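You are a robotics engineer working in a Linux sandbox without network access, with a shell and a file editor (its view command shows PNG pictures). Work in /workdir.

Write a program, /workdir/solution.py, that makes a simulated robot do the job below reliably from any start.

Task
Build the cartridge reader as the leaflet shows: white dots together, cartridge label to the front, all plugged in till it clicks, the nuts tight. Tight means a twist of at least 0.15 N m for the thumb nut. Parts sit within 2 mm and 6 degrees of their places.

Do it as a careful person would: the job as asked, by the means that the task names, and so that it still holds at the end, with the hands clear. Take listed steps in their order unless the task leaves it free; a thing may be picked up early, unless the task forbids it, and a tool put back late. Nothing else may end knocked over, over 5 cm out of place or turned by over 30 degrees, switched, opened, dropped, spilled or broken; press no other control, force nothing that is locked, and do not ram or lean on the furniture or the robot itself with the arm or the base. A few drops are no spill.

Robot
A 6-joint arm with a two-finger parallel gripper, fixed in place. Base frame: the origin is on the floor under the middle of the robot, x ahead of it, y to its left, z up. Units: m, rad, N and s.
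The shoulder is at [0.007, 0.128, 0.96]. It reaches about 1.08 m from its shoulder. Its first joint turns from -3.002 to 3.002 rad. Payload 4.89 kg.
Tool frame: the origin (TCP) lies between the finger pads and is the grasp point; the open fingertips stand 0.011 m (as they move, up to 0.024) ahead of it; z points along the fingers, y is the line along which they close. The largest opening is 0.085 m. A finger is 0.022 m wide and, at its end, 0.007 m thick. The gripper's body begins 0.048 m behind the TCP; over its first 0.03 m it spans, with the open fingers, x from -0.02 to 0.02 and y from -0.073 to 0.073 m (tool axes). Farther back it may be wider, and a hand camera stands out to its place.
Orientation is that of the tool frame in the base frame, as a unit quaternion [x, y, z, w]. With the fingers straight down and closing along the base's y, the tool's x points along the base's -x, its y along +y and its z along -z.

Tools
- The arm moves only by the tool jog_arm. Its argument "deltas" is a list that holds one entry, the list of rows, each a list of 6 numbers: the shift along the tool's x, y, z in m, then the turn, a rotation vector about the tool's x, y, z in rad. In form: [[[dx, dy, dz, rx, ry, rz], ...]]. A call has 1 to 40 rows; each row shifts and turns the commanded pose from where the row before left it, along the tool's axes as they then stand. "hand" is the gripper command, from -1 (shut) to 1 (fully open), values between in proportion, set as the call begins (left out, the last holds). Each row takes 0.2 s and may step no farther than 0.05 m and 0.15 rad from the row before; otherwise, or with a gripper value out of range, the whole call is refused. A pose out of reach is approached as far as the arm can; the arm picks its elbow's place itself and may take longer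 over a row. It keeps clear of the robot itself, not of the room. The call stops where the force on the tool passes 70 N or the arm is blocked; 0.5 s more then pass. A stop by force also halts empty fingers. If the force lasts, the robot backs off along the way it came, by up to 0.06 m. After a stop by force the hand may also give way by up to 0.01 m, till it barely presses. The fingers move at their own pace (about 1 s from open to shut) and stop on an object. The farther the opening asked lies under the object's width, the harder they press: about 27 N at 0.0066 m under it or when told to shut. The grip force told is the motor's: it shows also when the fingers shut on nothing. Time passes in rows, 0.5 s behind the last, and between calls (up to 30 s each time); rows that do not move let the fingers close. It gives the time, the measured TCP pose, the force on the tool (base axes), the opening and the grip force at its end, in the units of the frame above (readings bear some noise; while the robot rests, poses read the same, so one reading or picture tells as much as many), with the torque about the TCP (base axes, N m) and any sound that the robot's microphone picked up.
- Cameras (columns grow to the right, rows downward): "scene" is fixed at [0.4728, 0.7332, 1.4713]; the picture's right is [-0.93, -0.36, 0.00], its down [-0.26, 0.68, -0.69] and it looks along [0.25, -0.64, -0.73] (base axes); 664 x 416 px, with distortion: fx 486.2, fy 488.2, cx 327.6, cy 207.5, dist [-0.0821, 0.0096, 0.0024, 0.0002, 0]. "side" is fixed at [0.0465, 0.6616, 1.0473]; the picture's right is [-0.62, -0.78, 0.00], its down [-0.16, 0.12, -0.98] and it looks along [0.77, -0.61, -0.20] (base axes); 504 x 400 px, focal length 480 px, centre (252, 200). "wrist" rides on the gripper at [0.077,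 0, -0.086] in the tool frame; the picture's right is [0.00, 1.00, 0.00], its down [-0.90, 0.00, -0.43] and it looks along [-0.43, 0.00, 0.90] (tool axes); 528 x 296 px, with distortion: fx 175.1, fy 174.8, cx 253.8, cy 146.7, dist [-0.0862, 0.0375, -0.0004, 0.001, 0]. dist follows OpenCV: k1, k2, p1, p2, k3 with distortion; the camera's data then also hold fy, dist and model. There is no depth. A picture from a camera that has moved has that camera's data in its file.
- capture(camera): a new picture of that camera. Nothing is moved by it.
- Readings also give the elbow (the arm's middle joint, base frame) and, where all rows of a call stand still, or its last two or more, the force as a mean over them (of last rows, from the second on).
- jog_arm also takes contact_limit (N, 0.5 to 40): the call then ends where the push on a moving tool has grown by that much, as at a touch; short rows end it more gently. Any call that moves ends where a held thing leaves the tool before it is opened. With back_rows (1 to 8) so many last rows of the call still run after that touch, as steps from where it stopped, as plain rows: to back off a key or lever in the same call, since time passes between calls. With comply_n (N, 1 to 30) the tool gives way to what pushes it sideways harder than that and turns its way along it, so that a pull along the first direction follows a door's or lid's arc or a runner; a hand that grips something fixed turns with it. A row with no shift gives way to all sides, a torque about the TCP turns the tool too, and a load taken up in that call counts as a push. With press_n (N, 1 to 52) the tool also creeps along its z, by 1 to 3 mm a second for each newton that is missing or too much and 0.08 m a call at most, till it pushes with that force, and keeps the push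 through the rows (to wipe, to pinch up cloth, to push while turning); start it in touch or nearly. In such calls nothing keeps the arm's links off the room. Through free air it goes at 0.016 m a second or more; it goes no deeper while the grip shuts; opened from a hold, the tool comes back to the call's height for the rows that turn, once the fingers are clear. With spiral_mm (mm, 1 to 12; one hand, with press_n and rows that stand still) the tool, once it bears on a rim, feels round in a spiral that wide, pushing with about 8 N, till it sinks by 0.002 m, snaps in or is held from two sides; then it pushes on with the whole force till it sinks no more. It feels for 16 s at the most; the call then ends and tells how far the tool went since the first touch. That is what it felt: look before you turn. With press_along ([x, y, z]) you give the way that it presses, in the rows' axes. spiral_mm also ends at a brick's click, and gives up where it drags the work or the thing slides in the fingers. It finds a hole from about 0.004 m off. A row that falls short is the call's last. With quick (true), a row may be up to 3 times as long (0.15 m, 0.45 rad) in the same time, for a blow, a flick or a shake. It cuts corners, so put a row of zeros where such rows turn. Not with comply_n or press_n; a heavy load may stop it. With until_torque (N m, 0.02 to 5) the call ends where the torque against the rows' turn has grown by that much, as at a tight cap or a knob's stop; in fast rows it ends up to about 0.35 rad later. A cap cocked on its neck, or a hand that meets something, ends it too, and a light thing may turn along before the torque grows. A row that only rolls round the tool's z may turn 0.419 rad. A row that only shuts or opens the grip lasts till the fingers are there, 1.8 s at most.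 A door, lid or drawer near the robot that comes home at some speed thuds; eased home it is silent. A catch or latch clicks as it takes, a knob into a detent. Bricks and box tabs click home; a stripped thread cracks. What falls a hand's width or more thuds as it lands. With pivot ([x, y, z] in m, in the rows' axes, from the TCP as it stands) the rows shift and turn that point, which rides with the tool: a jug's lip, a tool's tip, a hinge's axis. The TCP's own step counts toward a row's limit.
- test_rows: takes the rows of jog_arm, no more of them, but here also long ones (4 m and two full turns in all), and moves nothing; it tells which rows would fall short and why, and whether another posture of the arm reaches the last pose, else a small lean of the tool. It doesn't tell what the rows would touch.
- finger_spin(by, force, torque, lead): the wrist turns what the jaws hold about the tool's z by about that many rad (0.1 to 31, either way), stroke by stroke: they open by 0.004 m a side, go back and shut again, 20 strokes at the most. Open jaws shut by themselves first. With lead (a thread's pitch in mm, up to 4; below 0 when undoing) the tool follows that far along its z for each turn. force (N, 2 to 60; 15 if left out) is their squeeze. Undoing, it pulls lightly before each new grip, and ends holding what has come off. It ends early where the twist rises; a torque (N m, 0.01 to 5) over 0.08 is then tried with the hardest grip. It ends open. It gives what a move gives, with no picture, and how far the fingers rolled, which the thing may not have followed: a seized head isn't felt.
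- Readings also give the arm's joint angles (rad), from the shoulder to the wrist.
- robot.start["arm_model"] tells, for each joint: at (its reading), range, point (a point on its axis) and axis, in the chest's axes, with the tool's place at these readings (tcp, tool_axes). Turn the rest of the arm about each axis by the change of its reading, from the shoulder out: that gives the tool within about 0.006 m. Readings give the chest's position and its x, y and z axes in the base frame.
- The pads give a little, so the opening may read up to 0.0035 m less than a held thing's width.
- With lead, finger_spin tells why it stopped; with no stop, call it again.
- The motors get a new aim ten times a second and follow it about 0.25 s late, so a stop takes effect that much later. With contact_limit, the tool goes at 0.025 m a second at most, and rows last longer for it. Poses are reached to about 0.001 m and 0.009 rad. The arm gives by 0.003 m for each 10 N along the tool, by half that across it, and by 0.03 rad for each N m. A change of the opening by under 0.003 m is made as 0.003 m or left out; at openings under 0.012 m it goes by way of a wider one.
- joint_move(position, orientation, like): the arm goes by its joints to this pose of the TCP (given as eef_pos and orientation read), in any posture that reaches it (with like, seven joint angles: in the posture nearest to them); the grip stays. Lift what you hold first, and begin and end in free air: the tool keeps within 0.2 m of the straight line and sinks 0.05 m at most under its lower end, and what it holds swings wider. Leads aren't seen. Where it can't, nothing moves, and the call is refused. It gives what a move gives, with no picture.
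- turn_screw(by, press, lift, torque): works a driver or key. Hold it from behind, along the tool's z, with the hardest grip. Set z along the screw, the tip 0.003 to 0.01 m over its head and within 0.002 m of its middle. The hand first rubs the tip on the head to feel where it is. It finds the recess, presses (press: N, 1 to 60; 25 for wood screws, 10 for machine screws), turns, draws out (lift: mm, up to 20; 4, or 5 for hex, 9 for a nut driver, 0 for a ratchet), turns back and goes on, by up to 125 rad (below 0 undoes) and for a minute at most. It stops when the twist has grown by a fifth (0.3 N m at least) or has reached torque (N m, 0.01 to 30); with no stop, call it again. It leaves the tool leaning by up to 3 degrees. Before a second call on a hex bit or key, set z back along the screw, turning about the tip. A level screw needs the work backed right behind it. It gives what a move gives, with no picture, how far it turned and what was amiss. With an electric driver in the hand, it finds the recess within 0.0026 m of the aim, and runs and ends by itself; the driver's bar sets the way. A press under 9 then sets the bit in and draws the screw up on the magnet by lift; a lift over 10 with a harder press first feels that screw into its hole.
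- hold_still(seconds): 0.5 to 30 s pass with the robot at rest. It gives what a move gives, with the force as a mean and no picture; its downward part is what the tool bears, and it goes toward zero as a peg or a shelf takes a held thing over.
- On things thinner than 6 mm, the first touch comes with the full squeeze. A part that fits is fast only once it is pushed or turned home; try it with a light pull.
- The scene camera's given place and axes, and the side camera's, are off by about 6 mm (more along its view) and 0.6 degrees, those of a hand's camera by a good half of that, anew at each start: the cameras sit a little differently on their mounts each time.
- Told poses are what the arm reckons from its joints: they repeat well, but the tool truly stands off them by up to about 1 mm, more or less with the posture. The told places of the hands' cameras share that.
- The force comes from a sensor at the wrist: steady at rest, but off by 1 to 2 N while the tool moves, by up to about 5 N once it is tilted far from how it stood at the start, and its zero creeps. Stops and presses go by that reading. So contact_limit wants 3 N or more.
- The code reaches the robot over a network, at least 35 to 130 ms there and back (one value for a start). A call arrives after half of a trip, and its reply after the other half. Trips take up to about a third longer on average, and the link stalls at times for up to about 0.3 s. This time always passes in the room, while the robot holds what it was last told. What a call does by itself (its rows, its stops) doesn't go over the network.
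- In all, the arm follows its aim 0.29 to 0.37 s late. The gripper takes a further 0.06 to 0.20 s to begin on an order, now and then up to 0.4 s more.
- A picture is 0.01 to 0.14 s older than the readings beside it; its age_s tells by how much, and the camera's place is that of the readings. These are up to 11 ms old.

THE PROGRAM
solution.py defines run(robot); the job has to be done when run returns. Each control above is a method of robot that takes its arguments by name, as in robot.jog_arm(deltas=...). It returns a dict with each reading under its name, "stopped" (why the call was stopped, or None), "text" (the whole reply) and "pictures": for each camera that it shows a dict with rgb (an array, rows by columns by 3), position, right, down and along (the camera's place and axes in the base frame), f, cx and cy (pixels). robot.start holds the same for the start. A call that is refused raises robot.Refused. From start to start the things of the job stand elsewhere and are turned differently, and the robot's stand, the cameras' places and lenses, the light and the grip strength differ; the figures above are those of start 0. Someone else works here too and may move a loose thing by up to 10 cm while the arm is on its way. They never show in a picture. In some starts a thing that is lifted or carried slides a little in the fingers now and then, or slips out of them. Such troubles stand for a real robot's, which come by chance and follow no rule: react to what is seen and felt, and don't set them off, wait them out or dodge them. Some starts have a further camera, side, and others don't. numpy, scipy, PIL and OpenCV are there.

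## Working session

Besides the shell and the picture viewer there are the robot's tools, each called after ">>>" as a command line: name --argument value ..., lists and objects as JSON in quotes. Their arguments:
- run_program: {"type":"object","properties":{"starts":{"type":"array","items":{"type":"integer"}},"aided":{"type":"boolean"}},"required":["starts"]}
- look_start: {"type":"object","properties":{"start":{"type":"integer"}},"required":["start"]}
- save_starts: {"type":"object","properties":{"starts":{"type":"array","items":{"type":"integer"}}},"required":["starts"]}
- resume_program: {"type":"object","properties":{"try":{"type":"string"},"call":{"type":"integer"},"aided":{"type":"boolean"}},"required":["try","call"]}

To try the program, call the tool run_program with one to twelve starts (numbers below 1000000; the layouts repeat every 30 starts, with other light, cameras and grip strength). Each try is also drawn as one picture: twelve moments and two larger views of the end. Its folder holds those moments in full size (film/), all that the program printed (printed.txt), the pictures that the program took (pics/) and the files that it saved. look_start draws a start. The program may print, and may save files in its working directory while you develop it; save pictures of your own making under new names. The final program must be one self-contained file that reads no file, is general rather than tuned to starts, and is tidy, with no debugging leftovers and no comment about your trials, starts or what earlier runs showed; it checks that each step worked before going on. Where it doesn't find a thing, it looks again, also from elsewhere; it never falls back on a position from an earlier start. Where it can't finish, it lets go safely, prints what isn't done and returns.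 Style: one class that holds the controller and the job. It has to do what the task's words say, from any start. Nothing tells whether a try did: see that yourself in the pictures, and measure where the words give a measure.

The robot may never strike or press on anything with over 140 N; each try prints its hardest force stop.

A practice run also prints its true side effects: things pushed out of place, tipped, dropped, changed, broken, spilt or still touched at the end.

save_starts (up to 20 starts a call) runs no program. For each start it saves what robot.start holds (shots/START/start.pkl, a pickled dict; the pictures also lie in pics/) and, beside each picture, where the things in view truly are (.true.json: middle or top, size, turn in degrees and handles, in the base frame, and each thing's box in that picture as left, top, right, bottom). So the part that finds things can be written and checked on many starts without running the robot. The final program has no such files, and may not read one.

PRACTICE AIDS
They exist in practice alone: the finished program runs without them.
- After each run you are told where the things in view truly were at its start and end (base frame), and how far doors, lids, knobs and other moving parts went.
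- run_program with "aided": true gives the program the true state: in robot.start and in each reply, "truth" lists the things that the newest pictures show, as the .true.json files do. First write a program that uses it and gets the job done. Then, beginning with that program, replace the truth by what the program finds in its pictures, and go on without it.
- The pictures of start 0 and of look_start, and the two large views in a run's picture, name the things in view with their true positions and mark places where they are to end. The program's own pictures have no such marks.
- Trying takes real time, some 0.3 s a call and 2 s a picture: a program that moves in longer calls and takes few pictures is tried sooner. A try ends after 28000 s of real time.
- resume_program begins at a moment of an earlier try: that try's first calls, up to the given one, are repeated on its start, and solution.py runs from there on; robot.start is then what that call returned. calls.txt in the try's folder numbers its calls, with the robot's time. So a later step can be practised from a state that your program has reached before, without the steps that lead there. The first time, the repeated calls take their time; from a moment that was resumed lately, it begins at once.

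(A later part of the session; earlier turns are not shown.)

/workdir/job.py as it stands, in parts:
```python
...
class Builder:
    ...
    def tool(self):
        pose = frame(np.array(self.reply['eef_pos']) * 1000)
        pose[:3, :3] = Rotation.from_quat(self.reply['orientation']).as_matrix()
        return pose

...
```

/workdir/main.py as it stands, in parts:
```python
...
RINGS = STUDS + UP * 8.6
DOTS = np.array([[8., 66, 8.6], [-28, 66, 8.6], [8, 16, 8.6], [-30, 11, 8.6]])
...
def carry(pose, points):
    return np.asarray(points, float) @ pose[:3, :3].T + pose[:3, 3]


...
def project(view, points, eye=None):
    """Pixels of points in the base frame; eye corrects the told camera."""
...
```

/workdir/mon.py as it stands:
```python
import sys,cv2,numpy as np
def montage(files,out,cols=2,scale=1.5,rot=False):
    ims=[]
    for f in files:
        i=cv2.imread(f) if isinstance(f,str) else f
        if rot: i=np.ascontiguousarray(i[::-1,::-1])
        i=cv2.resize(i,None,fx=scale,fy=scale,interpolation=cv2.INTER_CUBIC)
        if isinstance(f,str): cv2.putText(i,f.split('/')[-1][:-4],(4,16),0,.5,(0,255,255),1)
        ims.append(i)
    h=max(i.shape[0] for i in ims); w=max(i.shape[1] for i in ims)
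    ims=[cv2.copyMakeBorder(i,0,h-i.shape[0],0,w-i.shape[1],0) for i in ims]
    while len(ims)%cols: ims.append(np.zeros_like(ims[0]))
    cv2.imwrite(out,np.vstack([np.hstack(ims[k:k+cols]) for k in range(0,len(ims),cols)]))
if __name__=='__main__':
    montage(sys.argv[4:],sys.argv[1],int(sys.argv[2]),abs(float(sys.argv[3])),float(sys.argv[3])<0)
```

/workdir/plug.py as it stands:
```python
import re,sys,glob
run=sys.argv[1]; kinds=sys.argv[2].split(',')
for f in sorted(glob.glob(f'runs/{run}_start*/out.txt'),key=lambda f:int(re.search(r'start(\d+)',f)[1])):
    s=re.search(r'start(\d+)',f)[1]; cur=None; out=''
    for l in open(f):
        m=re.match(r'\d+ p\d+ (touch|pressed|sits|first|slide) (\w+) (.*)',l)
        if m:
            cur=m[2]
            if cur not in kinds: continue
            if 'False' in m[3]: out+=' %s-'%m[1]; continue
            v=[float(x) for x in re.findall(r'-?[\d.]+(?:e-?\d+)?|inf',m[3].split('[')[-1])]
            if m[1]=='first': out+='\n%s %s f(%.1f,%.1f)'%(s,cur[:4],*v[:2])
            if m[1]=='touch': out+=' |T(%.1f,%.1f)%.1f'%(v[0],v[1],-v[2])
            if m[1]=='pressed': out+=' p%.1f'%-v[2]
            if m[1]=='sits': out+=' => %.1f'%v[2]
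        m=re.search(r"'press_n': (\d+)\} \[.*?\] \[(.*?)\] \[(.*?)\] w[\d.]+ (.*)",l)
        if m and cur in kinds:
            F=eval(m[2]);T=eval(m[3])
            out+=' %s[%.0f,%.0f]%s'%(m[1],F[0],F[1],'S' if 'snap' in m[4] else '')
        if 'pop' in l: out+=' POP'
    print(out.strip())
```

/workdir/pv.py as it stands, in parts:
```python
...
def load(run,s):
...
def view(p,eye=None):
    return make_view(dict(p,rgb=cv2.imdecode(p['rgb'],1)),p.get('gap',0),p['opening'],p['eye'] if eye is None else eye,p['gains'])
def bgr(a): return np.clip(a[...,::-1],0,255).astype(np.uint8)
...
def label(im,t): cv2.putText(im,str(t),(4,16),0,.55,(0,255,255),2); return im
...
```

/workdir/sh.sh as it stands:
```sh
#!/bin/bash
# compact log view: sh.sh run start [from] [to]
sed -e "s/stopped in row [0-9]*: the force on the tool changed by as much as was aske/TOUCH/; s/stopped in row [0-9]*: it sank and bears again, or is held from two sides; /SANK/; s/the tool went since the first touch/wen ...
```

>>> run_program --starts '[1,4,10,11,12,13,15,16,17,18,19,20]' --aided true

```text
start 1: the program ran to its end; ended at 925 s after 683 calls; force stops 0; side effects: none; picture: runs/024_start1/film.png
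truly, at the start (base frame, m): spacer middle [0.568, -0.116, 0.747], turned 132.0 degrees; spacer middle [0.621, 0.228, 0.749], turned 100.0 degrees; spacer middle [0.571, 0.107, 0.748], turned 92.0 degrees; spacer middle [0.567, 0.004, 0.745], turned 76.0 degrees; reader board middle [0.8, 0.251, 0.771], turned -90.0 degrees; clear cover middle [0.824, -0.192, 0.759], turned -172.0 degrees; memory chip middle [0.685, 0.186, 0.748], turned -90.0 degrees; memory chip middle [0.582, 0.185, 0.748], turned -162.0 degrees; controller module middle [0.569, 0.25, 0.75], turned 142.0 degrees; display module middle [0.664, 0.254, 0.75], turned 12.0 degrees; thumb nut middle [0.667, -0.121, 0.75], turned -161.0 degrees; thumb nut middle [0.685, -0.159, 0.75], turned -90.0 degrees; thumb nut middle [0.625, -0.104, 0.75], turned -90.0 degrees; thumb nut middle [0.637, -0.171, 0.75], turned 137.0 degrees; menu knob middle [0.651, -0.334, 0.747], turned -112.0 degrees; game cartridge middle [0.685, -0.226, 0.773], turned -90.0 degrees
truly, at the end (base frame, m): spacer middle [0.788, -0.039, 0.759], turned 109.0 degrees; spacer middle [0.789, 0.111, 0.759], turned 94.0 degrees; spacer middle [0.684, -0.038, 0.759], turned 100.0 degrees; spacer middle [0.685, 0.111, 0.759], turned 48.0 degrees; reader board middle [0.737, 0.036, 0.784], turned -90.0 degrees; clear cover middle [0.737, 0.036, 0.783], turned -90.0 degrees; memory chip middle [0.745, 0.078, 0.77], turned -90.0 degrees; memory chip middle [0.709, 0.078, 0.77], turned -90.0 degrees; controller module middle [0.745, 0.025, 0.774], turned -90.0 degrees; display module middle [0.707, 0.026, 0.774], turned -90.0 degrees; thumb nut middle [0.788, -0.039, 0.801], turned -152.0 degrees; thumb nut middle [0.684, 0.111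, 0.801], turned -71.0 degrees; thumb nut middle [0.788, 0.111, 0.801], turned -91.0 degrees; thumb nut middle [0.684, -0.039, 0.801], turned 130.0 degrees; menu knob middle [0.725, -0.014, 0.8], turned -108.0 degrees; game cartridge middle [0.777, 0.036, 0.798], turned -90.0 degrees

start 4: the program ran to its end; ended at 986 s after 722 calls; force stops 0; side effects: none; picture: runs/024_start4/film.png
truly, at the start (base frame, m): spacer middle [0.766, 0.299, 0.749], turned 34.0 degrees; spacer middle [0.768, -0.044, 0.749], turned 25.0 degrees; spacer middle [0.63, 0.171, 0.749], turned -118.0 degrees; spacer middle [0.617, 0.013, 0.745], turned -31.0 degrees; reader board middle [0.85, 0.301, 0.771], turned -90.0 degrees; clear cover middle [0.862, -0.103, 0.761], turned 92.0 degrees; memory chip middle [0.76, 0.215, 0.748], turned -71.0 degrees; memory chip middle [0.699, 0.231, 0.748], turned -11.0 degrees; controller module middle [0.735, 0.311, 0.751], turned -90.0 degrees; display module middle [0.615, 0.317, 0.749], turned -10.0 degrees; thumb nut middle [0.735, -0.054, 0.75], turned -90.0 degrees; thumb nut middle [0.735, -0.109, 0.75], turned -90.0 degrees; thumb nut middle [0.693, -0.043, 0.75], turned 115.0 degrees; thumb nut middle [0.675, -0.109, 0.75], turned -90.0 degrees; menu knob middle [0.642, -0.168, 0.751], turned 139.0 degrees; game cartridge middle [0.735, -0.176, 0.773], turned -90.0 degrees
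truly, at the end (base frame, m): spacer middle [0.734, 0.161, 0.759], turned 33.0 degrees; spacer middle [0.838, 0.161, 0.759], turned -68.0 degrees; reader board middle [0.786, 0.086, 0.784], turned -90.0 degrees; clear cover middle [0.786, 0.086, 0.783], turned -90.0 degrees; memory chip middle [0.758, 0.128, 0.77], turned -90.0 degrees; memory chip middle [0.794, 0.128, 0.77], turned -90.0 degrees; controller module middle [0.794, 0.076, 0.775], turned -90.0 degrees; display module middle [0.756, 0.076, 0.774], turned -90.0 degrees; thumb nut middle [0.838, 0.011, 0.801], turned -86.0 degrees; thumb nut middle [0.837, 0.161, 0.801], turned -65.0 degrees; thumb nut middle [0.733, 0.161, 0.801], turned 113.0 degrees; thumb nut middle [0.734, 0.011, 0.797], turned 95.0 degrees; menu knob middle [0.774, 0.036, 0.8], turned 141.0 degrees; game cartridge middle [0.826, 0.086, 0.798], turned -90.0 degrees; reader base middle [0.785, 0.086, 0.772], turned -90.0 degrees; reader kit mat middle [0.775, 0.086, 0.746], turned -90.0 degrees

start 10: the program ran to its end; ended at 967 s after 690 calls; force stops 0; side effects: none; picture: runs/024_start10/film.png
truly, at the start (base frame, m): spacer middle [0.539, 0.075, 0.749], turned -119.0 degrees; spacer middle [0.531, 0.02, 0.749], turned -104.0 degrees; spacer middle [0.533, 0.181, 0.749], turned 76.0 degrees; spacer middle [0.592, 0.24, 0.749], turned -10.0 degrees; reader board middle [0.796, 0.329, 0.771], turned 90.0 degrees; clear cover middle [0.758, -0.065, 0.761], turned 75.0 degrees; memory chip middle [0.635, 0.286, 0.748], turned -90.0 degrees; memory chip middle [0.539, 0.235, 0.748], turned -40.0 degrees; controller module middle [0.526, 0.377, 0.751], turned -45.0 degrees; display module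 middle [0.607, 0.351, 0.75], turned 139.0 degrees; thumb nut middle [0.635, -0.004, 0.75], turned -90.0 degrees; thumb nut middle [0.635, -0.059, 0.75], turned -90.0 degrees; thumb nut middle [0.575, -0.004, 0.75], turned -90.0 degrees; thumb nut middle [0.571, -0.046, 0.75], turned -171.0 degrees; menu knob middle [0.73, -0.232, 0.747], turned -44.0 degrees; game cartridge middle [0.635, -0.126, 0.773], turned -90.0 degrees
truly, at the end (base frame, m): reader board middle [0.686, 0.136, 0.784], turned -90.0 degrees; clear cover middle [0.686, 0.136, 0.783], turned -90.0 degrees; memory chip middle [0.694, 0.178, 0.77], turned -90.0 degrees; memory chip middle [0.658, 0.178, 0.77], turned -90.0 degrees; controller module middle [0.694, 0.126, 0.774], turned -90.0 degrees; display module middle [0.656, 0.126, 0.774], turned -90.0 degrees; thumb nut middle [0.633, 0.061, 0.801], turned -81.0 degrees; thumb nut middle [0.737, 0.211, 0.801], turned -64.0 degrees; thumb nut middle [0.633, 0.211, 0.801], turned -82.0 degrees; thumb nut middle [0.737, 0.061, 0.801], turned -177.0 degrees; menu knob middle [0.674, 0.086, 0.8], turned -44.0 degrees; game cartridge middle [0.726, 0.136, 0.798], turned -91.0 degrees; reader base middle [0.685, 0.136, 0.772], turned -90.0 degrees; reader kit mat middle [0.675, 0.136, 0.746], turned -90.0 degrees; cartridge reader leaflet middle [0.991, 0.134, 0.873], turned -87.0 degrees

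start 11: the program ran to its end; ended at 848 s after 654 calls; force stops 0; side effects: none; picture: runs/024_start11/film.png
truly, at the start (base frame, m): spacer middle [0.516, 0.292, 0.745], turned -141.0 degrees; spacer middle [0.531, 0.079, 0.749], turned 30.0 degrees; spacer middle [0.527, 0.114, 0.749], turned 111.0 degrees; spacer middle [0.579, 0.31, 0.749], turned 81.0 degrees; reader board middle [0.75, 0.351, 0.771], turned -90.0 degrees; clear cover middle [0.777, -0.08, 0.759], turned 167.0 degrees; memory chip middle [0.635, 0.286, 0.748], turned -90.0 degrees; memory chip middle [0.571, 0.164, 0.749], turned -35.0 degrees; controller module middle [0.651, 0.429, 0.751], turned -41.0 degrees; display module middle [0.542, 0.368, 0.75], turned 66.0 degrees; thumb nut middle [0.617, -0.008, 0.75], turned 20.0 degrees; thumb nut middle [0.635, -0.059, 0.75], turned -90.0 degrees; thumb nut middle [0.575, -0.004, 0.75], turned -90.0 degrees; thumb nut middle [0.558, -0.04, 0.75], turned 103.0 degrees; menu knob middle [0.588, -0.123, 0.751], turned 86.0 degrees; game cartridge middle [0.635, -0.126, 0.773], turned -90.0 degrees
truly, at the end (base frame, m): reader board middle [0.686, 0.136, 0.784], turned -90.0 degrees; clear cover middle [0.686, 0.136, 0.783], turned -89.0 degrees; memory chip middle [0.658, 0.178, 0.77], turned -89.0 degrees; memory chip middle [0.694, 0.178, 0.77], turned -89.0 degrees; controller module middle [0.694, 0.126, 0.774], turned -90.0 degrees; display module middle [0.656, 0.126, 0.774], turned -90.0 degrees; thumb nut middle [0.634, 0.061, 0.801], turned 9.0 degrees; thumb nut middle [0.737, 0.212, 0.801], turned -65.0 degrees; thumb nut middle [0.633, 0.211, 0.801], turned -82.0 degrees; thumb nut middle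 [0.738, 0.062, 0.801], turned 93.0 degrees; menu knob middle [0.674, 0.086, 0.8], turned 88.0 degrees; game cartridge middle [0.726, 0.137, 0.798], turned -89.0 degrees; reader base middle [0.685, 0.136, 0.772], turned -90.0 degrees; reader kit mat middle [0.675, 0.136, 0.746], turned -90.0 degrees; cartridge reader leaflet middle [1.028, 0.16, 0.873], turned -100.0 degrees

start 12: the program ran to its end; ended at 1553 s after 1145 calls; force stops 0; side effects: none; picture: runs/024_start12/film.png
truly, at the start (base frame, m): spacer middle [0.562, 0.121, 0.749], turned 134.0 degrees; spacer middle [0.535, 0.183, 0.749], turned -165.0 degrees; spacer middle [0.593, 0.137, 0.749], turned -74.0 degrees; spacer middle [0.538, 0.228, 0.749], turned 52.0 degrees; reader board middle [0.75, 0.251, 0.771], turned -90.0 degrees; clear cover middle [0.75, -0.179, 0.761], turned -90.0 degrees; memory chip middle [0.627, 0.181, 0.748], turned 158.0 degrees; memory chip middle [0.575, 0.186, 0.748], turned 90.0 degrees; controller module middle [0.567, 0.329, 0.751], turned 169.0 degrees; display module middle [0.611, 0.265, 0.75], turned -135.0 degrees; thumb nut middle [0.635, -0.104, 0.75], turned -90.0 degrees; thumb nut middle [0.635, -0.159, 0.75], turned -90.0 degrees; thumb nut middle [0.575, -0.104, 0.75], turned -90.0 degrees; thumb nut middle [0.575, -0.159, 0.75], turned -90.0 degrees; menu knob middle [0.668, -0.294, 0.749], turned -12.0 degrees; game cartridge middle [0.635, -0.226, 0.773], turned -90.0 degrees
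truly, at the end (base frame, m): spacer middle [0.634, 0.112, 0.759], turned 153.0 degrees; spacer middle [0.738, -0.039, 0.759], turned -156.0 degrees; spacer middle [0.634, -0.038, 0.759], turned -67.0 degrees; spacer middle [0.738, 0.112, 0.759], turned 42.0 degrees; reader board middle [0.686, 0.036, 0.784], turned -90.0 degrees; clear cover middle [0.686, 0.037, 0.783], turned -90.0 degrees; memory chip middle [0.658, 0.078, 0.77], turned -90.0 degrees; memory chip middle [0.694, 0.078, 0.77], turned -90.0 degrees; controller module middle [0.694, 0.026, 0.774], turned -90.0 degrees; display module middle [0.656, 0.026, 0.774], turned -90.0 degrees; thumb nut middle [0.737, -0.038, 0.801], turned 79.0 degrees; thumb nut middle [0.634, 0.112, 0.801], turned -84.0 degrees; thumb nut middle [0.738, 0.112, 0.801], turned 147.0 degrees; thumb nut middle [0.633, -0.038, 0.801], turned 34.0 degrees; menu knob middle [0.674, -0.014, 0.8], turned -148.0 degrees; game cartridge middle [0.726, 0.036, 0.798], turned -90.0 degrees

start 13: the program ran to its end; ended at 771 s after 601 calls; force stops 0; side effects: none; picture: runs/024_start13/film.png
truly, at the start (base frame, m): spacer middle [0.661, 0.03, 0.749], turned 119.0 degrees; spacer middle [0.633, -0.123, 0.749], turned -65.0 degrees; spacer middle [0.628, -0.013, 0.749], turned -7.0 degrees; spacer middle [0.694, 0.027, 0.749], turned 41.0 degrees; reader board middle [0.85, 0.251, 0.771], turned -90.0 degrees; clear cover middle [0.86, -0.189, 0.761], turned -72.0 degrees; memory chip middle [0.75, 0.178, 0.748], turned 51.0 degrees; memory chip middle [0.638, 0.095, 0.748], turned -22.0 degrees; controller module middle [0.735, 0.261, 0.751], turned -90.0 degrees; display module middle [0.659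, 0.254, 0.75], turned -65.0 degrees; thumb nut middle [0.735, -0.104, 0.75], turned -90.0 degrees; thumb nut middle [0.721, -0.172, 0.75], turned 158.0 degrees; thumb nut middle [0.693, -0.105, 0.75], turned -128.0 degrees; thumb nut middle [0.675, -0.159, 0.75], turned -90.0 degrees; menu knob middle [0.676, -0.272, 0.751], turned 75.0 degrees; game cartridge middle [0.735, -0.226, 0.773], turned -90.0 degrees
truly, at the end (base frame, m): spacer middle [0.838, -0.039, 0.759], turned 124.0 degrees; spacer middle [0.734, 0.111, 0.759], turned -3.0 degrees; spacer middle [0.838, 0.111, 0.759], turned 66.0 degrees; reader board middle [0.786, 0.036, 0.784], turned -90.0 degrees; clear cover middle [0.786, 0.036, 0.783], turned -90.0 degrees; memory chip middle [0.758, 0.078, 0.77], turned -90.0 degrees; memory chip middle [0.794, 0.078, 0.77], turned -90.0 degrees; controller module middle [0.794, 0.026, 0.774], turned -90.0 degrees; display module middle [0.756, 0.026, 0.774], turned -90.0 degrees; thumb nut middle [0.733, -0.038, 0.801], turned -87.0 degrees; thumb nut middle [0.838, 0.111, 0.801], turned 165.0 degrees; thumb nut middle [0.734, 0.112, 0.801], turned -134.0 degrees; thumb nut middle [0.837, -0.039, 0.801], turned -95.0 degrees; menu knob middle [0.774, -0.014, 0.8], turned 70.0 degrees; game cartridge middle [0.826, 0.036, 0.798], turned -90.0 degrees; reader base middle [0.786, 0.036, 0.772], turned -90.0 degrees

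start 15: the program ran to its end; ended at 773 s after 598 calls; force stops 0; side effects: none; picture: runs/024_start15/film.png
truly, at the start (base frame, m): spacer middle [0.611, -0.021, 0.749], turned 0.0 degrees; spacer middle [0.532, -0.071, 0.749], turned 42.0 degrees; spacer middle [0.543, 0.111, 0.749], turned -147.0 degrees; spacer middle [0.586, 0.143, 0.749], turned -158.0 degrees; reader board middle [0.75, 0.301, 0.771], turned -90.0 degrees; clear cover middle [0.75, -0.129, 0.761], turned -90.0 degrees; memory chip middle [0.635, 0.236, 0.748], turned -90.0 degrees; memory chip middle [0.528, 0.007, 0.748], turned -151.0 degrees; controller module middle [0.635, 0.311, 0.751], turned -90.0 degrees; display module middle [0.531, 0.358, 0.75], turned 138.0 degrees; thumb nut middle [0.635, -0.054, 0.75], turned -90.0 degrees; thumb nut middle [0.635, -0.109, 0.75], turned -90.0 degrees; thumb nut middle [0.575, -0.054, 0.75], turned -90.0 degrees; thumb nut middle [0.588, -0.108, 0.75], turned -3.0 degrees; menu knob middle [0.598, -0.267, 0.747], turned 177.0 degrees; game cartridge middle [0.635, -0.176, 0.773], turned -90.0 degrees
truly, at the end (base frame, m): spacer middle [0.634, 0.161, 0.759], turned -154.0 degrees; spacer middle [0.738, 0.161, 0.759], turned -124.0 degrees; reader board middle [0.686, 0.086, 0.784], turned -90.0 degrees; clear cover middle [0.686, 0.086, 0.783], turned -90.0 degrees; memory chip middle [0.694, 0.128, 0.77], turned -91.0 degrees; memory chip middle [0.658, 0.128, 0.77], turned -90.0 degrees; controller module middle [0.694, 0.076, 0.774], turned -90.0 degrees; display module middle [0.656, 0.076, 0.774], turned -90.0 degrees; thumb nut middle [0.737, 0.011, 0.801], turned -87.0 degrees; thumb nut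 middle [0.634, 0.161, 0.801], turned -69.0 degrees; thumb nut middle [0.738, 0.161, 0.801], turned -92.0 degrees; thumb nut middle [0.633, 0.011, 0.801], turned -4.0 degrees; menu knob middle [0.673, 0.036, 0.8], turned -176.0 degrees; game cartridge middle [0.726, 0.086, 0.798], turned -91.0 degrees; reader base middle [0.685, 0.086, 0.772], turned -90.0 degrees; reader kit mat middle [0.675, 0.086, 0.746], turned -90.0 degrees

start 16: the program ran to its end; ended at 986 s after 720 calls; force stops 0; side effects: none; picture: runs/024_start16/film.png
truly, at the start (base frame, m): spacer middle [0.604, 0.172, 0.749], turned -138.0 degrees; spacer middle [0.638, 0.01, 0.749], turned 143.0 degrees; spacer middle [0.571, 0.047, 0.747], turned 71.0 degrees; spacer middle [0.584, -0.015, 0.749], turned -57.0 degrees; reader board middle [0.8, 0.301, 0.771], turned -90.0 degrees; clear cover middle [0.8, -0.129, 0.761], turned -90.0 degrees; memory chip middle [0.67, 0.234, 0.748], turned -99.0 degrees; memory chip middle [0.591, 0.262, 0.748], turned -31.0 degrees; controller module middle [0.711, 0.305, 0.751], turned -86.0 degrees; display module middle [0.589, 0.395, 0.75], turned -66.0 degrees; thumb nut middle [0.685, -0.054, 0.75], turned -90.0 degrees; thumb nut middle [0.685, -0.109, 0.75], turned -90.0 degrees; thumb nut middle [0.64, -0.038, 0.75], turned -34.0 degrees; thumb nut middle [0.638, -0.109, 0.75], turned -159.0 degrees; menu knob middle [0.688, -0.243, 0.749], turned -112.0 degrees; game cartridge middle [0.685, -0.176, 0.773], turned -90.0 degrees
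truly, at the end (base frame, m): spacer middle [0.788, 0.011, 0.759], turned -135.0 degrees; spacer middle [0.684, 0.161, 0.759], turned 146.0 degrees; spacer middle [0.788, 0.161, 0.759], turned 46.0 degrees; spacer middle [0.684, 0.011, 0.759], turned -58.0 degrees; reader board middle [0.736, 0.086, 0.784], turned -90.0 degrees; clear cover middle [0.736, 0.086, 0.783], turned -90.0 degrees; memory chip middle [0.744, 0.128, 0.77], turned -90.0 degrees; memory chip middle [0.708, 0.128, 0.77], turned -90.0 degrees; controller module middle [0.744, 0.075, 0.775], turned -90.0 degrees; display module middle [0.706, 0.076, 0.774], turned -90.0 degrees; thumb nut middle [0.684, 0.161, 0.801], turned -85.0 degrees; thumb nut middle [0.787, 0.011, 0.801], turned 32.0 degrees; thumb nut middle [0.788, 0.161, 0.801], turned -41.0 degrees; thumb nut middle [0.683, 0.011, 0.801], turned -152.0 degrees; menu knob middle [0.724, 0.036, 0.8], turned 126.0 degrees; game cartridge middle [0.776, 0.086, 0.798], turned -90.0 degrees

start 17: the program ran to its end; ended at 363 s after 261 calls; force stops 0; side effects: none; picture: runs/024_start17/film.png
truly, at the start (base frame, m): spacer middle [0.698, 0.081, 0.749], turned -60.0 degrees; spacer middle [0.694, 0.003, 0.749], turned -6.0 degrees; spacer middle [0.728, 0.251, 0.749], turned 25.0 degrees; spacer middle [0.743, 0.066, 0.749], turned -143.0 degrees; reader board middle [0.9, 0.351, 0.771], turned -90.0 degrees; clear cover middle [0.887, -0.067, 0.761], turned -98.0 degrees; memory chip middle [0.771, 0.259, 0.748], turned -178.0 degrees; memory chip middle [0.667, 0.285, 0.746], turned -125.0 degrees; controller module middle [0.785, 0.361, 0.751], turned -90.0 degrees; display module middle [0.671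, 0.394, 0.748], turned 67.0 degrees; thumb nut middle [0.785, -0.004, 0.75], turned -90.0 degrees; thumb nut middle [0.785, -0.059, 0.75], turned -90.0 degrees; thumb nut middle [0.725, -0.004, 0.75], turned -90.0 degrees; thumb nut middle [0.71, -0.053, 0.75], turned 56.0 degrees; menu knob middle [0.704, -0.103, 0.751], turned 54.0 degrees; game cartridge middle [0.785, -0.126, 0.773], turned -90.0 degrees
truly, at the end (base frame, m): spacer middle [0.806, 0.215, 0.759], turned -72.0 degrees; spacer middle [0.798, 0.065, 0.759], turned 20.0 degrees; reader board middle [0.853, 0.131, 0.802], turned -93.0 degrees; clear cover middle [0.887, -0.067, 0.761], turned -98.0 degrees; memory chip middle [0.771, 0.259, 0.748], turned -178.0 degrees; memory chip middle [0.667, 0.285, 0.746], turned -125.0 degrees; controller module middle [0.785, 0.361, 0.751], turned -90.0 degrees; display module middle [0.671, 0.394, 0.748], turned 67.0 degrees; thumb nut middle [0.785, -0.004, 0.75], turned -90.0 degrees; thumb nut middle [0.785, -0.059, 0.75], turned -90.0 degrees; thumb nut middle [0.725, -0.004, 0.75], turned -90.0 degrees; thumb nut middle [0.71, -0.053, 0.75], turned 56.0 degrees; menu knob middle [0.704, -0.103, 0.751], turned 54.0 degrees; game cartridge middle [0.785, -0.126, 0.773], turned -90.0 degrees; reader base middle [0.854, 0.137, 0.772], turned -93.0 degrees; reader kit mat middle [0.825, 0.136, 0.746], turned -90.0 degrees

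start 18: the program ran to its end; ended at 1183 s after 868 calls; force stops 0; side effects: none; picture: runs/024_start18/film.png
truly, at the start (base frame, m): spacer middle [0.621, -0.077, 0.747], turned 158.0 degrees; spacer middle [0.677, 0.138, 0.749], turned -121.0 degrees; spacer middle [0.709, -0.073, 0.749], turned -75.0 degrees; spacer middle [0.636, 0.14, 0.749], turned -149.0 degrees; reader board middle [0.876, 0.328, 0.769], turned 172.0 degrees; clear cover middle [0.85, -0.179, 0.761], turned -90.0 degrees; memory chip middle [0.801, 0.151, 0.748], turned -160.0 degrees; memory chip middle [0.631, 0.019, 0.748], turned -11.0 degrees; controller module middle [0.747, 0.309, 0.751], turned 129.0 degrees; display module middle [0.632, 0.27, 0.75], turned -1.0 degrees; thumb nut middle [0.75, -0.115, 0.75], turned 44.0 degrees; thumb nut middle [0.735, -0.159, 0.75], turned -90.0 degrees; thumb nut middle [0.675, -0.104, 0.75], turned -90.0 degrees; thumb nut middle [0.686, -0.173, 0.75], turned -31.0 degrees; menu knob middle [0.693, -0.339, 0.747], turned 114.0 degrees; game cartridge middle [0.735, -0.226, 0.773], turned -90.0 degrees
truly, at the end (base frame, m): spacer middle [0.736, -0.039, 0.759], turned 135.0 degrees; spacer middle [0.84, -0.04, 0.759], turned -114.0 degrees; spacer middle [0.736, 0.11, 0.759], turned -88.0 degrees; spacer middle [0.84, 0.111, 0.759], turned -153.0 degrees; reader board middle [0.788, 0.035, 0.784], turned -90.0 degrees; clear cover middle [0.788, 0.036, 0.783], turned -90.0 degrees; memory chip middle [0.796, 0.077, 0.77], turned -90.0 degrees; memory chip middle [0.76, 0.077, 0.77], turned -90.0 degrees; controller module middle [0.796, 0.025, 0.778], turned -90.0 degrees; display module middle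 [0.758, 0.025, 0.774], turned -90.0 degrees; thumb nut middle [0.84, -0.039, 0.801], turned 47.0 degrees; thumb nut middle [0.839, 0.111, 0.801], turned -136.0 degrees; thumb nut middle [0.735, 0.111, 0.801], turned -88.0 degrees; thumb nut middle [0.736, -0.039, 0.801], turned -30.0 degrees; menu knob middle [0.776, -0.015, 0.8], turned 120.0 degrees; game cartridge middle [0.828, 0.035, 0.798], turned -90.0 degrees

start 19: the program ran to its end; ended at 916 s after 699 calls; force stops 0; side effects: none; picture: runs/024_start19/film.png
truly, at the start (base frame, m): spacer middle [0.495, 0.251, 0.749], turned -119.0 degrees; spacer middle [0.527, 0.169, 0.749], turned -95.0 degrees; spacer middle [0.595, 0.296, 0.749], turned 99.0 degrees; spacer middle [0.479, 0.084, 0.749], turned 158.0 degrees; reader board middle [0.71, 0.322, 0.771], turned -42.0 degrees; clear cover middle [0.7, -0.129, 0.761], turned -90.0 degrees; memory chip middle [0.593, 0.222, 0.748], turned 44.0 degrees; memory chip middle [0.475, 0.156, 0.746], turned -71.0 degrees; controller module middle [0.47, 0.335, 0.75], turned 49.0 degrees; display module middle [0.525, 0.311, 0.75], turned -90.0 degrees; thumb nut middle [0.585, -0.054, 0.75], turned -90.0 degrees; thumb nut middle [0.585, -0.109, 0.75], turned -90.0 degrees; thumb nut middle [0.528, -0.044, 0.75], turned 6.0 degrees; thumb nut middle [0.525, -0.109, 0.75], turned -90.0 degrees; menu knob middle [0.501, -0.147, 0.751], turned -176.0 degrees; game cartridge middle [0.585, -0.176, 0.773], turned -90.0 degrees
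truly, at the end (base frame, m): spacer middle [0.688, 0.161, 0.759], turned -119.0 degrees; spacer middle [0.584, 0.011, 0.759], turned -151.0 degrees; spacer middle [0.687, 0.011, 0.759], turned 98.0 degrees; reader board middle [0.635, 0.086, 0.784], turned -90.0 degrees; clear cover middle [0.7, -0.129, 0.761], turned -90.0 degrees; memory chip middle [0.643, 0.128, 0.77], turned -90.0 degrees; memory chip middle [0.607, 0.128, 0.77], turned -90.0 degrees; controller module middle [0.47, 0.335, 0.75], turned 49.0 degrees; display module middle [0.581, 0.37, 0.75], turned -87.0 degrees; thumb nut middle [0.585, -0.054, 0.75], turned -90.0 degrees; thumb nut middle [0.585, -0.109, 0.75], turned -90.0 degrees; thumb nut middle [0.528, -0.044, 0.75], turned 6.0 degrees; thumb nut middle [0.525, -0.109, 0.75], turned -90.0 degrees; menu knob middle [0.501, -0.147, 0.751], turned -176.0 degrees; game cartridge middle [0.585, -0.176, 0.773], turned -90.0 degrees; reader base middle [0.635, 0.086, 0.772], turned -90.0 degrees

start 20: the program ran to its end; ended at 983 s after 715 calls; force stops 0; side effects: none; picture: runs/024_start20/film.png
truly, at the start (base frame, m): spacer middle [0.542, 0.121, 0.749], turned -171.0 degrees; spacer middle [0.52, 0.186, 0.748], turned 140.0 degrees; spacer middle [0.563, 0.201, 0.749], turned -99.0 degrees; spacer middle [0.519, 0.338, 0.747], turned -80.0 degrees; reader board middle [0.75, 0.401, 0.771], turned -90.0 degrees; clear cover middle [0.75, -0.029, 0.761], turned -90.0 degrees; memory chip middle [0.635, 0.336, 0.748], turned -90.0 degrees; memory chip middle [0.594, 0.341, 0.748], turned -117.0 degrees; controller module middle [0.522, 0.407, 0.748], turned -95.0 degrees; display module middle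 [0.599, 0.413, 0.75], turned 125.0 degrees; thumb nut middle [0.635, 0.046, 0.75], turned -90.0 degrees; thumb nut middle [0.635, -0.009, 0.75], turned -90.0 degrees; thumb nut middle [0.575, 0.046, 0.75], turned -90.0 degrees; thumb nut middle [0.588, -0.012, 0.75], turned -152.0 degrees; menu knob middle [0.594, -0.179, 0.747], turned 124.0 degrees; game cartridge middle [0.635, -0.076, 0.773], turned -90.0 degrees
truly, at the end (base frame, m): reader board middle [0.686, 0.185, 0.784], turned -90.0 degrees; clear cover middle [0.686, 0.186, 0.783], turned -90.0 degrees; memory chip middle [0.694, 0.228, 0.77], turned -90.0 degrees; memory chip middle [0.658, 0.227, 0.77], turned -90.0 degrees; controller module middle [0.694, 0.175, 0.774], turned -90.0 degrees; display module middle [0.656, 0.175, 0.774], turned -90.0 degrees; thumb nut middle [0.737, 0.111, 0.801], turned -76.0 degrees; thumb nut middle [0.737, 0.261, 0.801], turned -59.0 degrees; thumb nut middle [0.633, 0.261, 0.801], turned -78.0 degrees; thumb nut middle [0.633, 0.111, 0.801], turned -153.0 degrees; menu knob middle [0.674, 0.135, 0.8], turned 122.0 degrees; game cartridge middle [0.726, 0.186, 0.798], turned -90.0 degrees; reader base middle [0.685, 0.186, 0.772], turned -90.0 degrees; reader kit mat middle [0.675, 0.186, 0.746], turned -90.0 degrees; cartridge reader leaflet middle [0.997, 0.24, 0.873], turned -85.0 degrees
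```

```bash
cd /workdir; cat > sum.sh <<'E'
#!/bin/bash
for d in $(ls -d runs/$1_start* | sort -t t -k3 -n); do echo "== ${d#*start}: down $(grep -c 'set down' $d/out.txt) surv $(grep -c survey $d/out.txt) spir $(grep -c ' spiral ' $d/out.txt) $(grep -E 'Another try|NOT ACC|FINISHED|Not fin|Traceback|pop' $d/out.txt | sed -E 's/Another try at the //; s/ *NOT ACCEPTED ([^ ]*).*/NA \1/; s/.*pop.*/POP/' | cut -c1-60 | tr '\n' '|')"; done
E
chmod +x sum.sh; ./sum.sh 024; for k in chip display controller knob cartridge; do python plug.py 024 $k | grep -vE "^$|f\([^)]*\)$" | grep -vE "^[0-9]+ \w+ f\([^)]*\) \|T[^|]*\]S( p[-0-9.]+)? => -?0\.[0-9]$"; done
```

```text
== 1: down 4 surv 1 spir 0 FINISHED|
== 4: down 2 surv 1 spir 1 spacer: the grip missed it.|NA inf|nut: it slipped out of the fingers.|NA inf|FINISHED|
== 10: down 3 surv 1 spir 0 display: it slid in the fingers.|NA inf|display: it slid in the fingers.|NA inf|FINISHED|
== 11: down 2 surv 1 spir 0 FINISHED|
== 12: down 17 surv 1 spir 1 board: it wouldn't go into its place.|NA inf|display: it slid in the fingers.|NA inf|display: it slid in the fingers.|NA inf|nut: it slipped out of the fingers.|NA inf|nut: it slipped out of the fingers.|NA inf|knob: it slid in the fingers.|NA inf|knob: it slid in the fingers.|NA inf|knob: it slid in the fingers.|NA inf|FINISHED|
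== 13: down 0 surv 1 spir 0 FINISHED|
== 15: down 0 surv 1 spir 1 FINISHED|
== 16: down 5 surv 1 spir 1 FINISHED|
== 17: down 0 surv 4 spir 1 board: it slipped out of the fingers.|NA inf|Not finished: the board wasn't found.|
== 18: down 5 surv 1 spir 0 board: it wouldn't go into its place.|NA inf|board: it wouldn't go into its place.|NA inf|controller: it slid in the fingers.|NA inf|NA 0.7|NA 0.6|nut: it slipped out of the fingers.|NA inf|FINISHED|
== 19: down 10 surv 1 spir 1 display: it isn't where it was.|NA inf|display: it isn't where it was.|NA inf|display: it isn't where it was.|NA inf|display: it isn't where it was.|NA inf|display: it isn't where it was.|NA inf|display: it isn't where it was.|NA inf|display: it isn't where it was.|NA inf|display: it isn't where it was.|NA inf|display: it slid in the fingers.|NA inf|display: it isn't where it was.|NA inf|Not finished: the display couldn't be put in its place.|
== 20: down 3 surv 1 spir 0 display: the grip missed it.|NA inf|FINISHED|
4 chip f(0.2,-0.8) |T(0.3,1.0)4.1 13[-2,-0] p3.8 |T(0.3,1.1)3.9 13[-3,-0] p3.7 |T(-0.5,-1.1)1.8 13[1,1] p0.9 24[-2,1]S => 0.6
16 chip f(0.2,-0.1) |T(0.1,0.8)4.2 13[-2,-1] p3.5 |T(0.2,0.5)3.5 13[-3,0] p3.4 |T(-0.5,-0.4)2.1 13[-2,-0] p1.5 24[-6,-0]S => 0.6
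10 disp f(0.0,0.8) slide-
10 disp f(0.0,0.9) slide-
12 disp f(-0.2,1.1) slide-
12 disp f(-0.2,1.0) slide-
18 disp f(-0.1,-0.3) |T(-0.0,-0.3)6.2 13[-1,1] p5.1 |T(-0.6,0.5)6.7 13[-3,1] p5.4 |T(-0.3,-0.5)5.6 13[-2,1] p5.3 |T(0.9,0.0)5.9 13[-1,1] p5.0 |T(-2.0,0.4)6.1 13[-3,2] p5.8 |T(1.7,0.4)7.4 13[-3,1] p3.0 26[-7,2]S => 0.4
19 disp f(0.3,1.0) slide-
20 disp f(-0.1,0.4) |T(0.8,1.4)6.2 13[-2,0] p5.9 |T(0.2,1.0)5.9 13[-2,-0] p5.4 |T(0.1,-1.3)6.2 13[-7,-2] p5.4 |T(1.5,-0.3)6.3 13[-2,-0] p6.0 |T(-1.2,0.4)6.6 13[-3,-1] p3.1 26[-7,-2]S => 0.4
10 cont f(0.1,-0.1) |T(-0.8,-0.2)5.7 13[-3,1] p5.2 |T(0.4,0.1)7.0 13[-4,-0] p3.1 26[-8,0]S => 0.1
12 cont f(-0.2,0.3) |T(-0.5,0.6)6.3 13[-3,-0] p5.3 |T(0.1,0.5)6.7 13[-2,-1] p3.2 26[-4,-1]S => -0.2
16 cont f(-0.2,0.0) |T(0.5,0.6)6.1 13[-2,0] p5.4 |T(0.3,0.6)6.3 13[-2,-0] p3.5 26[-6,-0]S => 1.3
18 cont f(0.0,0.3) |T(0.0,0.1)7.3 13[-3,1] p5.4 26[-10,3] 32[-10,4] 38[-10,4] => 0.7
18 cont f(-0.1,0.7) 26[-7,1] 32[-9,1] 38[-8,0] => 0.6
18 cont f(-0.0,0.4) 26[-6,0] 32[-6,0] 38[-8,0] => 0.6
13 knob f(0.0,0.3) |T(-0.6,0.8)11.2 13[-3,2] p10.9 |T(-0.2,1.2)11.1 13[-2,2] p10.8 |T(-0.1,-1.2)1.4 13[-2,2] p0.9 20[-2,3]S => 0.2
```

```bash
cd /workdir && ./sh.sh 024 17 | awk '/== step 5 /,0' | cut -c1-200| head -24;  echo; ./sh.sh 024 18 | awk '/== step 5 /,/== step 6 /' | grep -v "found\|track" | cut -c1-180; echo;  ./sh.sh 024 12 | awk '/== step 5 /,/== step 6 /' | grep -v "found\|track" | cut -c1-180
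```

```text
== step 5 after call 173 time 246 cpu 13
255 p67 found board [899.7 351.3 770.5] yaw 0.1 tilt 0.1 | err [-0.3 0.3 -0.5] yaw 0 true tilt 0
265 p68 gripped board [899.7 351.3 770.5] yaw 0.1 tilt 0.1 | err [-0.3 0.3 -0.5] yaw 0 true tilt 0 False 16.5 [ 1. 3. -3. 8. -3. 0.]
272 p69 slide board [-1.5 -1.7 -2.2 -7.1 0.3 0.2]
 276 #195 {lim: 4} [875.7 131.7 817.8] [0.1, -0.2, -0.4] [0.07, -0.01, 0.0] w16.5 ['TOUCH']
276 p69 touch board 20.3
 278 #196 {P: 8} [875.9 131.3 815.5] [0.4, -0.2, 7.4] [0.18, 0.34, -0.13] w16.5 []
278 p69 plain board [ -2.1 -0.1 -17.9 -0.5 -0.3 0.3]
 279 #197 {lim: 4} [876.2 131.7 812.1] [2.1, -0.6, -1.6] [0.0, 0.0, -0.06] w16.5 ['TOUCH']
279 p69 touch board 14.6
 282 #198 {P: 11} [876.3 131.5 811.2] [0.6, -2.1, 9.0] [-0.02, 0.37, -0.21] w16.5 []
282 p69 plain board [ -2.6 -0.3 -13.5 0. 0.2 0.1]
 283 #199 {lim: 4} [876.3 131.7 810.7] [1.2, -0.3, -0.5] [-0.03, 0.13, -0.24] w16.8 ['TOUCH']
283 p69 touch board 13.2
 285 #200 {P: 14} [876.4 131.7 810.3] [-0.6, -2.1, 12.7] [0.03, 0.36, -0.23] w16.8 []
285 p69 plain board [ -2.4 -0. -12.6 0.1 -0.1 -0.1]
 286 #201 {lim: 4} [876.2 131.5 809.8] [0.3, -0.5, 0.8] [0.06, 0.04, -0.27] w16.8 ['TOUCH']
286 p69 touch board 12.3
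 288 #202 {P: 17} [876.3 131.5 809.4] [1.2, -0.7, 16.1] [0.04, 0.39, -0.25] w16.8 []
288 p69 plain board [ -1.9 0.1 -11.8 0.2 0. 0.1]
Another try at the board: it slipped out of the fingers.
307 p73 track base [4.23 3.32 3.18] 2.3
 NOT ACCEPTED inf [(array([18., -5., 58.]), -93.0, 13)]
314 p78 survey

== step 5 after call 196 time 267 cpu 14
287 p74 gripped board [876. 326.9 768.6] yaw -98.2 tilt 7.6 | err [ 0. -1.1 -0.4] yaw -0 true tilt 7 True 16.9 [ 0. 0. -0. 0. 0. -0.]
297 p75 slide board [-1.2 -0.2 1.5 -2.2 0.7 -0.1]
 300 #218 {lim: 4} [825.7 35.4 826.3] [0.1, 0.6, -0.5] [-0.04, 0.09, -0.05] w16.4 ['TOUCH']
300 p75 touch board 36.0
 302 #219 {P: 8} [826.1 35.1 815.5] [-2.2, 2.0, 2.8] [0.0, 0.35, -0.22] w16.4 []
302 p75 plain board [ -0.6 -0.9 -25.2 -0.7 -0. 0.3]
 303 #220 {lim: 4} [825.5 35.3 807.4] [-0.6, 0.9, -1.1] [-0.04, 0.06, -0.05] w16.4 ['TOUCH']
303 p75 touch board 17.1
 306 #221 {P: 11} [825.8 35.4 796.4] [-5.3, 2.4, 11.5] [0.07, 0.36, -0.22] w16.4 []
306 p75 plain board [-0.5 0.3 -6.1 0.4 0.1 -0.1]
 307 #222 {lim: 4} [825.7 35.4 796.5] [0.0, 1.0, 2.1] [-0.06, 0.12, -0.02] w16.4 ['TOUCH']
307 p75 touch board 6.2
 309 #223 {P: 14} [825.6 35.4 795.5] [-2.6, 1.2, 13.1] [-0.03, 0.18, -0.05] w16.1 []
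309 p75 plain board [-0.2 0.2 -5.2 0.2 0. 0.2]
 310 #224 {lim: 4} [825.5 35.4 795.1] [0.1, 0.8, 1.3] [-0.04, 0.1, -0.03] w16.1 ['TOUCH']
310 p75 touch board 4.8
 312 #225 {P: 17} [825.4 35.4 795. ] [-6.8, 2.0, 17.3] [0.02, 0.24, -0.05] w16.1 []
312 p75 plain board [-0.2 0.2 -4.7 -0. -0. 0. ]
 324 #231 {lim: 4} [870.8 288.7 786. ] [0.7, 0.5, 1.4] [-0.05, 0.04, -0.01] w16.1 ['TOUCH']
324 p75 set down board [875.6 328. 769.6] yaw -98.6 tilt 6.9 | err [ 89.6 292. -57.4] yaw -99 true tilt 5
Another try at the board: it wouldn't go into its place.
 NOT ACCEPTED inf [(array([ 91., 292., 25.]), 173.0, 7)]
360 p84 gripped board [874.8 326.5 768.6] yaw -97.4 tilt 7.8 | err [-0.2 -0.5 -0.4] yaw -0 true tilt 7 True 16.9 [-0. -0. 0. -0. 0. -0.]
370 p85 slide board False
 373 #266 {lim: 4} [825.3 35.6 796.8] [1.1, -0.1, 0.9] [0.03, 0.09, -0.02] w16.1 ['stopped in row 10: the force on the tool changed by as much as was ask']
373 p85 touch board 5.8
 376 #267 {P: 8} [825.4 35.4 796.4] [-1.2, 0.2, 8.8] [0.14, 0.14, -0.07] w16.1 []
376 p85 plain board [ 0.4 -0.4 -5.4 0.3 -0.3 0.1]
 377 #268 {lim: 4} [825.4 35.4 796.4] [0.8, 0.2, 1.8] [-0.01, 0.11, -0.01] w16.1 ['TOUCH']
377 p85 touch board 5.4
 379 #269 {P: 11} [825.6 35.3 796.3] [-1.6, 0.3, 10.9] [0.01, 0.26, -0.05] w16.1 []
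379 p85 plain board [ 0.1 -0.2 -5.3 0. -0. 0.1]
 380 #270 {lim: 4} [825.6 35.2 796.4] [0.8, 0.2, 2.1] [0.01, 0.12, -0.04] w16.1 ['TOUCH']
380 p85 touch board 5.4
 383 #271 {P: 14} [825.7 35.1 796.3] [-1.9, 0.3, 12.6] [0.0, 0.31, -0.04] w16.1 []
383 p85 plain board [ 0.2 -0.1 -5.3 0. 0. -0. ]
 384 #272 {lim: 4} [825.7 35.1 796.4] [1.0, 0.4, 2.1] [-0.04, 0.15, -0.03] w16.1 ['TOUCH']
384 p85 touch board 5.4
 386 #273 {P: 17} [825.7 35.3 796.3] [-3.3, 1.0, 15.6] [-0.03, 0.32, -0.02] w16.1 []
386 p85 plain board [-0.2 -0. -5.3 0.1 0.1 -0. ]
 397 #279 {lim: 4} [869.7 288.6 787. ] [1.4, 0.9, 0.9] [-0.09, 0.12, -0.03] w16.1 ['TOUCH']
397 p85 set down board [874.3 326.5 768.5] yaw -97.4 tilt 7.8 | err [ 89.3 289.5 -53.5] yaw -97 true tilt 1
Another try at the board: it wouldn't go into its place.
 NOT ACCEPTED inf [(array([ 89., 292., 25.]), 173.0, 8)]
433 p94 gripped board [874.5 326. 768.6] yaw -96.9 tilt 7.9 | err [ 0.5 -1. -0.4] yaw 0 true tilt 8 True 16.1 [ 0. -0. 0. -0. -0. 0.]
443 p95 slide board [-0. 0.2 -0.1 -0.2 -0.5 0.2]
 446 #314 {lim: 4} [826. 34.7 828.1] [0.4, 0.0, -0.7] [0.01, 0.04, -0.02] w16.1 ['TOUCH']
446 p95 touch board 37.3
 448 #315 {P: 8} [825.8 34.7 803.9] [0.6, 0.6, -0.2] [-0.07, 0.12, -0.04] w16.1 []
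448 p95 plain board [ -0.1 0.1 -13.1 0.1 -0.1 -0. ]
 449 #316 {lim: 4} [826. 35.2 792. ] [0.6, 0.9, 0.8] [-0.12, 0.08, -0.05] w16.1 ['TOUCH']
449 p95 touch board 1.2
463 p99 sits board [785.8 34.6 783.4] yaw 0.1 tilt 0.2 | err [-0.2 -1.4 -0.6] yaw 0 true tilt 0 [ 0. 0.1 0.4 -0. ]
463 p99 done board [785.7 34.4 783.1] yaw 0.1 tilt 0.0 | err [-0.3 -1.6 -0.9] yaw 0 true tilt 0
== step 6 after call 329 time 463 cpu 19

== step 5 after call 181 time 245 cpu 13
264 p68 gripped board [750.2 251.6 770.6] yaw 0.1 tilt 0.3 | err [ 0.2 0.6 -0.4] yaw 0 true tilt 0 True 15.9 [-0. -0. 0. -0. -0. 0.]
271 p69 slide board [ 0.2 -0.1 -0.5 4.1 -0.2 -0.3]
 274 #202 {lim: 4} [726.2 39.2 800.4] [0.3, -0.3, -0.9] [0.05, 0.0, 0.0] w15.9 ['TOUCH']
274 p69 touch board 8.6
 276 #203 {P: 8} [726.3 38.7 797.1] [-1.4, -1.6, 6.7] [0.46, 0.11, 0.0] w15.9 []
276 p69 plain board [ 1.2 -0.5 -5.2 0. -0.7 -0. ]
 278 #204 {lim: 4} [726.6 38.6 795.8] [-0.2, -0.4, 0.8] [-0.02, -0.01, 0.0] w15.9 ['TOUCH']
278 p69 touch board 4.0
 280 #205 {P: 11} [726.6 38.5 795.7] [-2.3, -0.1, 9.5] [-0.02, 0.09, 0.01] w15.9 []
280 p69 plain board [ 0.4 -0.3 -3.9 0.1 0.1 0. ]
 281 #206 {lim: 4} [726.6 38.5 795.8] [-0.2, -0.2, 1.8] [0.0, 0.0, -0.03] w15.9 ['TOUCH']
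281 p69 touch board 4.0
 283 #207 {P: 14} [726.7 38.4 795.7] [-2.6, -0.2, 12.2] [0.03, 0.11, 0.02] w15.9 []
283 p69 plain board [ 0.3 -0.1 -3.9 0. -0. -0. ]
 284 #208 {lim: 4} [726.7 38.4 795.8] [-0.3, -0.1, 1.9] [0.01, -0.02, 0.02] w15.9 ['TOUCH']
284 p69 touch board 4.0
 286 #209 {P: 17} [726.8 38.3 795.6] [-3.5, 0.1, 16.1] [0.0, 0.16, 0.02] w15.9 []
286 p69 plain board [ 0.3 -0.1 -3.8 -0.2 -0. -0. ]
 297 #215 {lim: 4} [790.4 251.9 784.9] [0.4, 0.1, -0.2] [-0.06, 0.04, 0.0] w15.9 ['TOUCH']
297 p69 set down board [750.3 249.8 770.1] yaw -0.2 tilt 4.4 | err [ 65.3 213.8 -52.9] yaw -0 true tilt 1
Another try at the board: it wouldn't go into its place.
 NOT ACCEPTED inf [(array([ 64., 215., 27.]), -90.0, 0)]
327 p78 gripped board [750.4 252.1 770.7] yaw -0.4 tilt 0.2 | err [ 0.4 0.1 -0.3] yaw -0 true tilt 0 True 15.9 [ 0. -0. 0. -0. -0. 0.]
334 p79 slide board [ 0. -0.4 0.3 -0.2 -0.9 -0.1]
 337 #249 {lim: 4} [726.6 36.7 791.7] [-0.1, -0.8, 0.9] [0.07, -0.02, -0.01] w15.9 ['stopped in row 10: the force on the tool changed by as much as was ask']
337 p79 touch board 1.2
350 p83 sits board [685.8 37. 783.5] yaw 0.0 tilt 0.3 | err [-0.2 -0. -0.5] yaw 0 true tilt 0 [ 0. -0.1 -0.2 0. ]
350 p83 done board [685.7 37.1 783.7] yaw 0.0 tilt 0.0 | err [-0.3 0.1 -0.3] yaw 0 true tilt 0
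== step 6 after call 262 time 350 cpu 16
```

```bash
cd /workdir && cat runs/02[34]_start*/out.txt >/dev/null; for d in runs/023_* runs/024_*; do grep -H " slide " $d/out.txt | sed -E 's/runs.//; s/.out.txt:[0-9]+//' | awk '{l=$0; gsub(/[][]/," "); m=0; for(i=5;i<=NF;i++){v=$i<0?-$i:$i; if(v>m)m=v}; if(m>0.75||$5=="False") print l}'; grep -H "left the tool" $d/out.txt | sed -E 's/runs.//; s/.out.txt://' | cut -c1-90; done; python pv.py 024 17 0 69; cp v/a.png v/b1.png; python - <<'E'
from pv import *
ims=[]
for s,i in ((17,69),(18,75),(18,85),(18,95),(12,69),(12,79)):
    L=load('024',s); v=view(L[i]); im=bgr(v.rgb).copy(); pose=v.tool@L[i]['held'][1]
    for p in project(v,carry(pose,np.r_[RINGS,DOTS])): cv2.circle(im,tuple(p.round().astype(int).tolist()),2,(0,0,255),-1)
    ims.append(label(im[::-1,::-1].copy(),(s,i)))
montage(ims,'v/a.png',3,1)
E
```

```text
023_start2    313 #214 jog_ar {} [762.2 221.8 848.9] [0.1, 0.9, -0.4] [-0.11, 0.02, -0.01]
023_start3 p75 slide board [-0.3  0.3  0.1  0.2  1.5  0.1]
023_start5 p108 slide board [-0.5 -0.  -1.1  0.5  1.5  0.3]
023_start6 p75 slide board [-0.3  0.3 -0.5 -0.4 -0.8  0.1]
023_start8 p69 slide board False
023_start9 p110 slide board [-0.5  0.8 -1.4  0.4  2.3  0.3]
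023_start9 p190 slide cover [-0.3 -0.8  0.1 -0.1 -0.2 -0.1]
023_start9    450 #325 jog_ar {} [816.6 182.5 842. ] [0.4, 0.9, 0.4] [-0.09, 0.07, 0.0] w0
024_start1 p87 slide board [ 0.2  0.   0.7 -0.2 -1.2  0.1]
024_start10 p102 slide display False
024_start10 p113 slide display False
024_start11 p79 slide board [-0.1 -0.6  0.1 -0.1 -1.1  0.2]
024_start12 p69 slide board [ 0.2 -0.1 -0.5  4.1 -0.2 -0.3]
024_start12 p79 slide board [ 0.  -0.4  0.3 -0.2 -0.9 -0.1]
024_start12 p112 slide display False
024_start12 p123 slide display False
024_start12 p296 slide knob [ 0.   1.7 -0.  -0.  -0.  -0. ]
024_start12 p307 slide knob [ 0.   1.3 -0.   0.  -0.   0. ]
024_start12 p318 slide knob [0.  1.8 0.  0.  0.  0. ]
024_start12 p329 slide knob [ 0.   0.9 -0.  -0.  -0.  -0. ]
024_start12    860 #641 jog_ar {} [ 707.  -112.7  840.6] [-0.1, -0.9, 0.5] [0.12, -0.05, -
024_start12    892 #669 jog_ar {} [ 696.2 -108.4  840.2] [0.6, -0.4, 0.1] [0.06, 0.05, -0.
024_start13 p69 slide board False
024_start16 p208 slide knob [ 0.   0.8 -0.   0.   0.  -0. ]
024_start17 p69 slide board [-1.5 -1.7 -2.2 -7.1  0.3  0.2]
024_start18 p75 slide board [-1.2 -0.2  1.5 -2.2  0.7 -0.1]
024_start18 p85 slide board False
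024_start18 p139 slide controller [ 0.  -2.1  0.   0.  -0.  -0. ]
024_start18    869 #628 jog_ar {} [839.4 109.8 840.7] [0.9, -0.1, -0.3] [0.03, 0.12, -0.02
024_start19 p69 slide board [-0.   0.   0.9 -0.  -0.7 -0. ]
024_start19 p228 slide display False
024_start4 p88 slide board [ 0.1 -0.4  0.6 -0.4 -1.3 -0.4]
024_start4 p148 slide cover [-0.4  0.8  0.3  0.1 -0.1 -0.3]
024_start4    827 #600 jog_ar {} [ 674.6 -108.7  841.9] [0.3, 0.0, -0.5] [0.01, 0.03, -0.0
```

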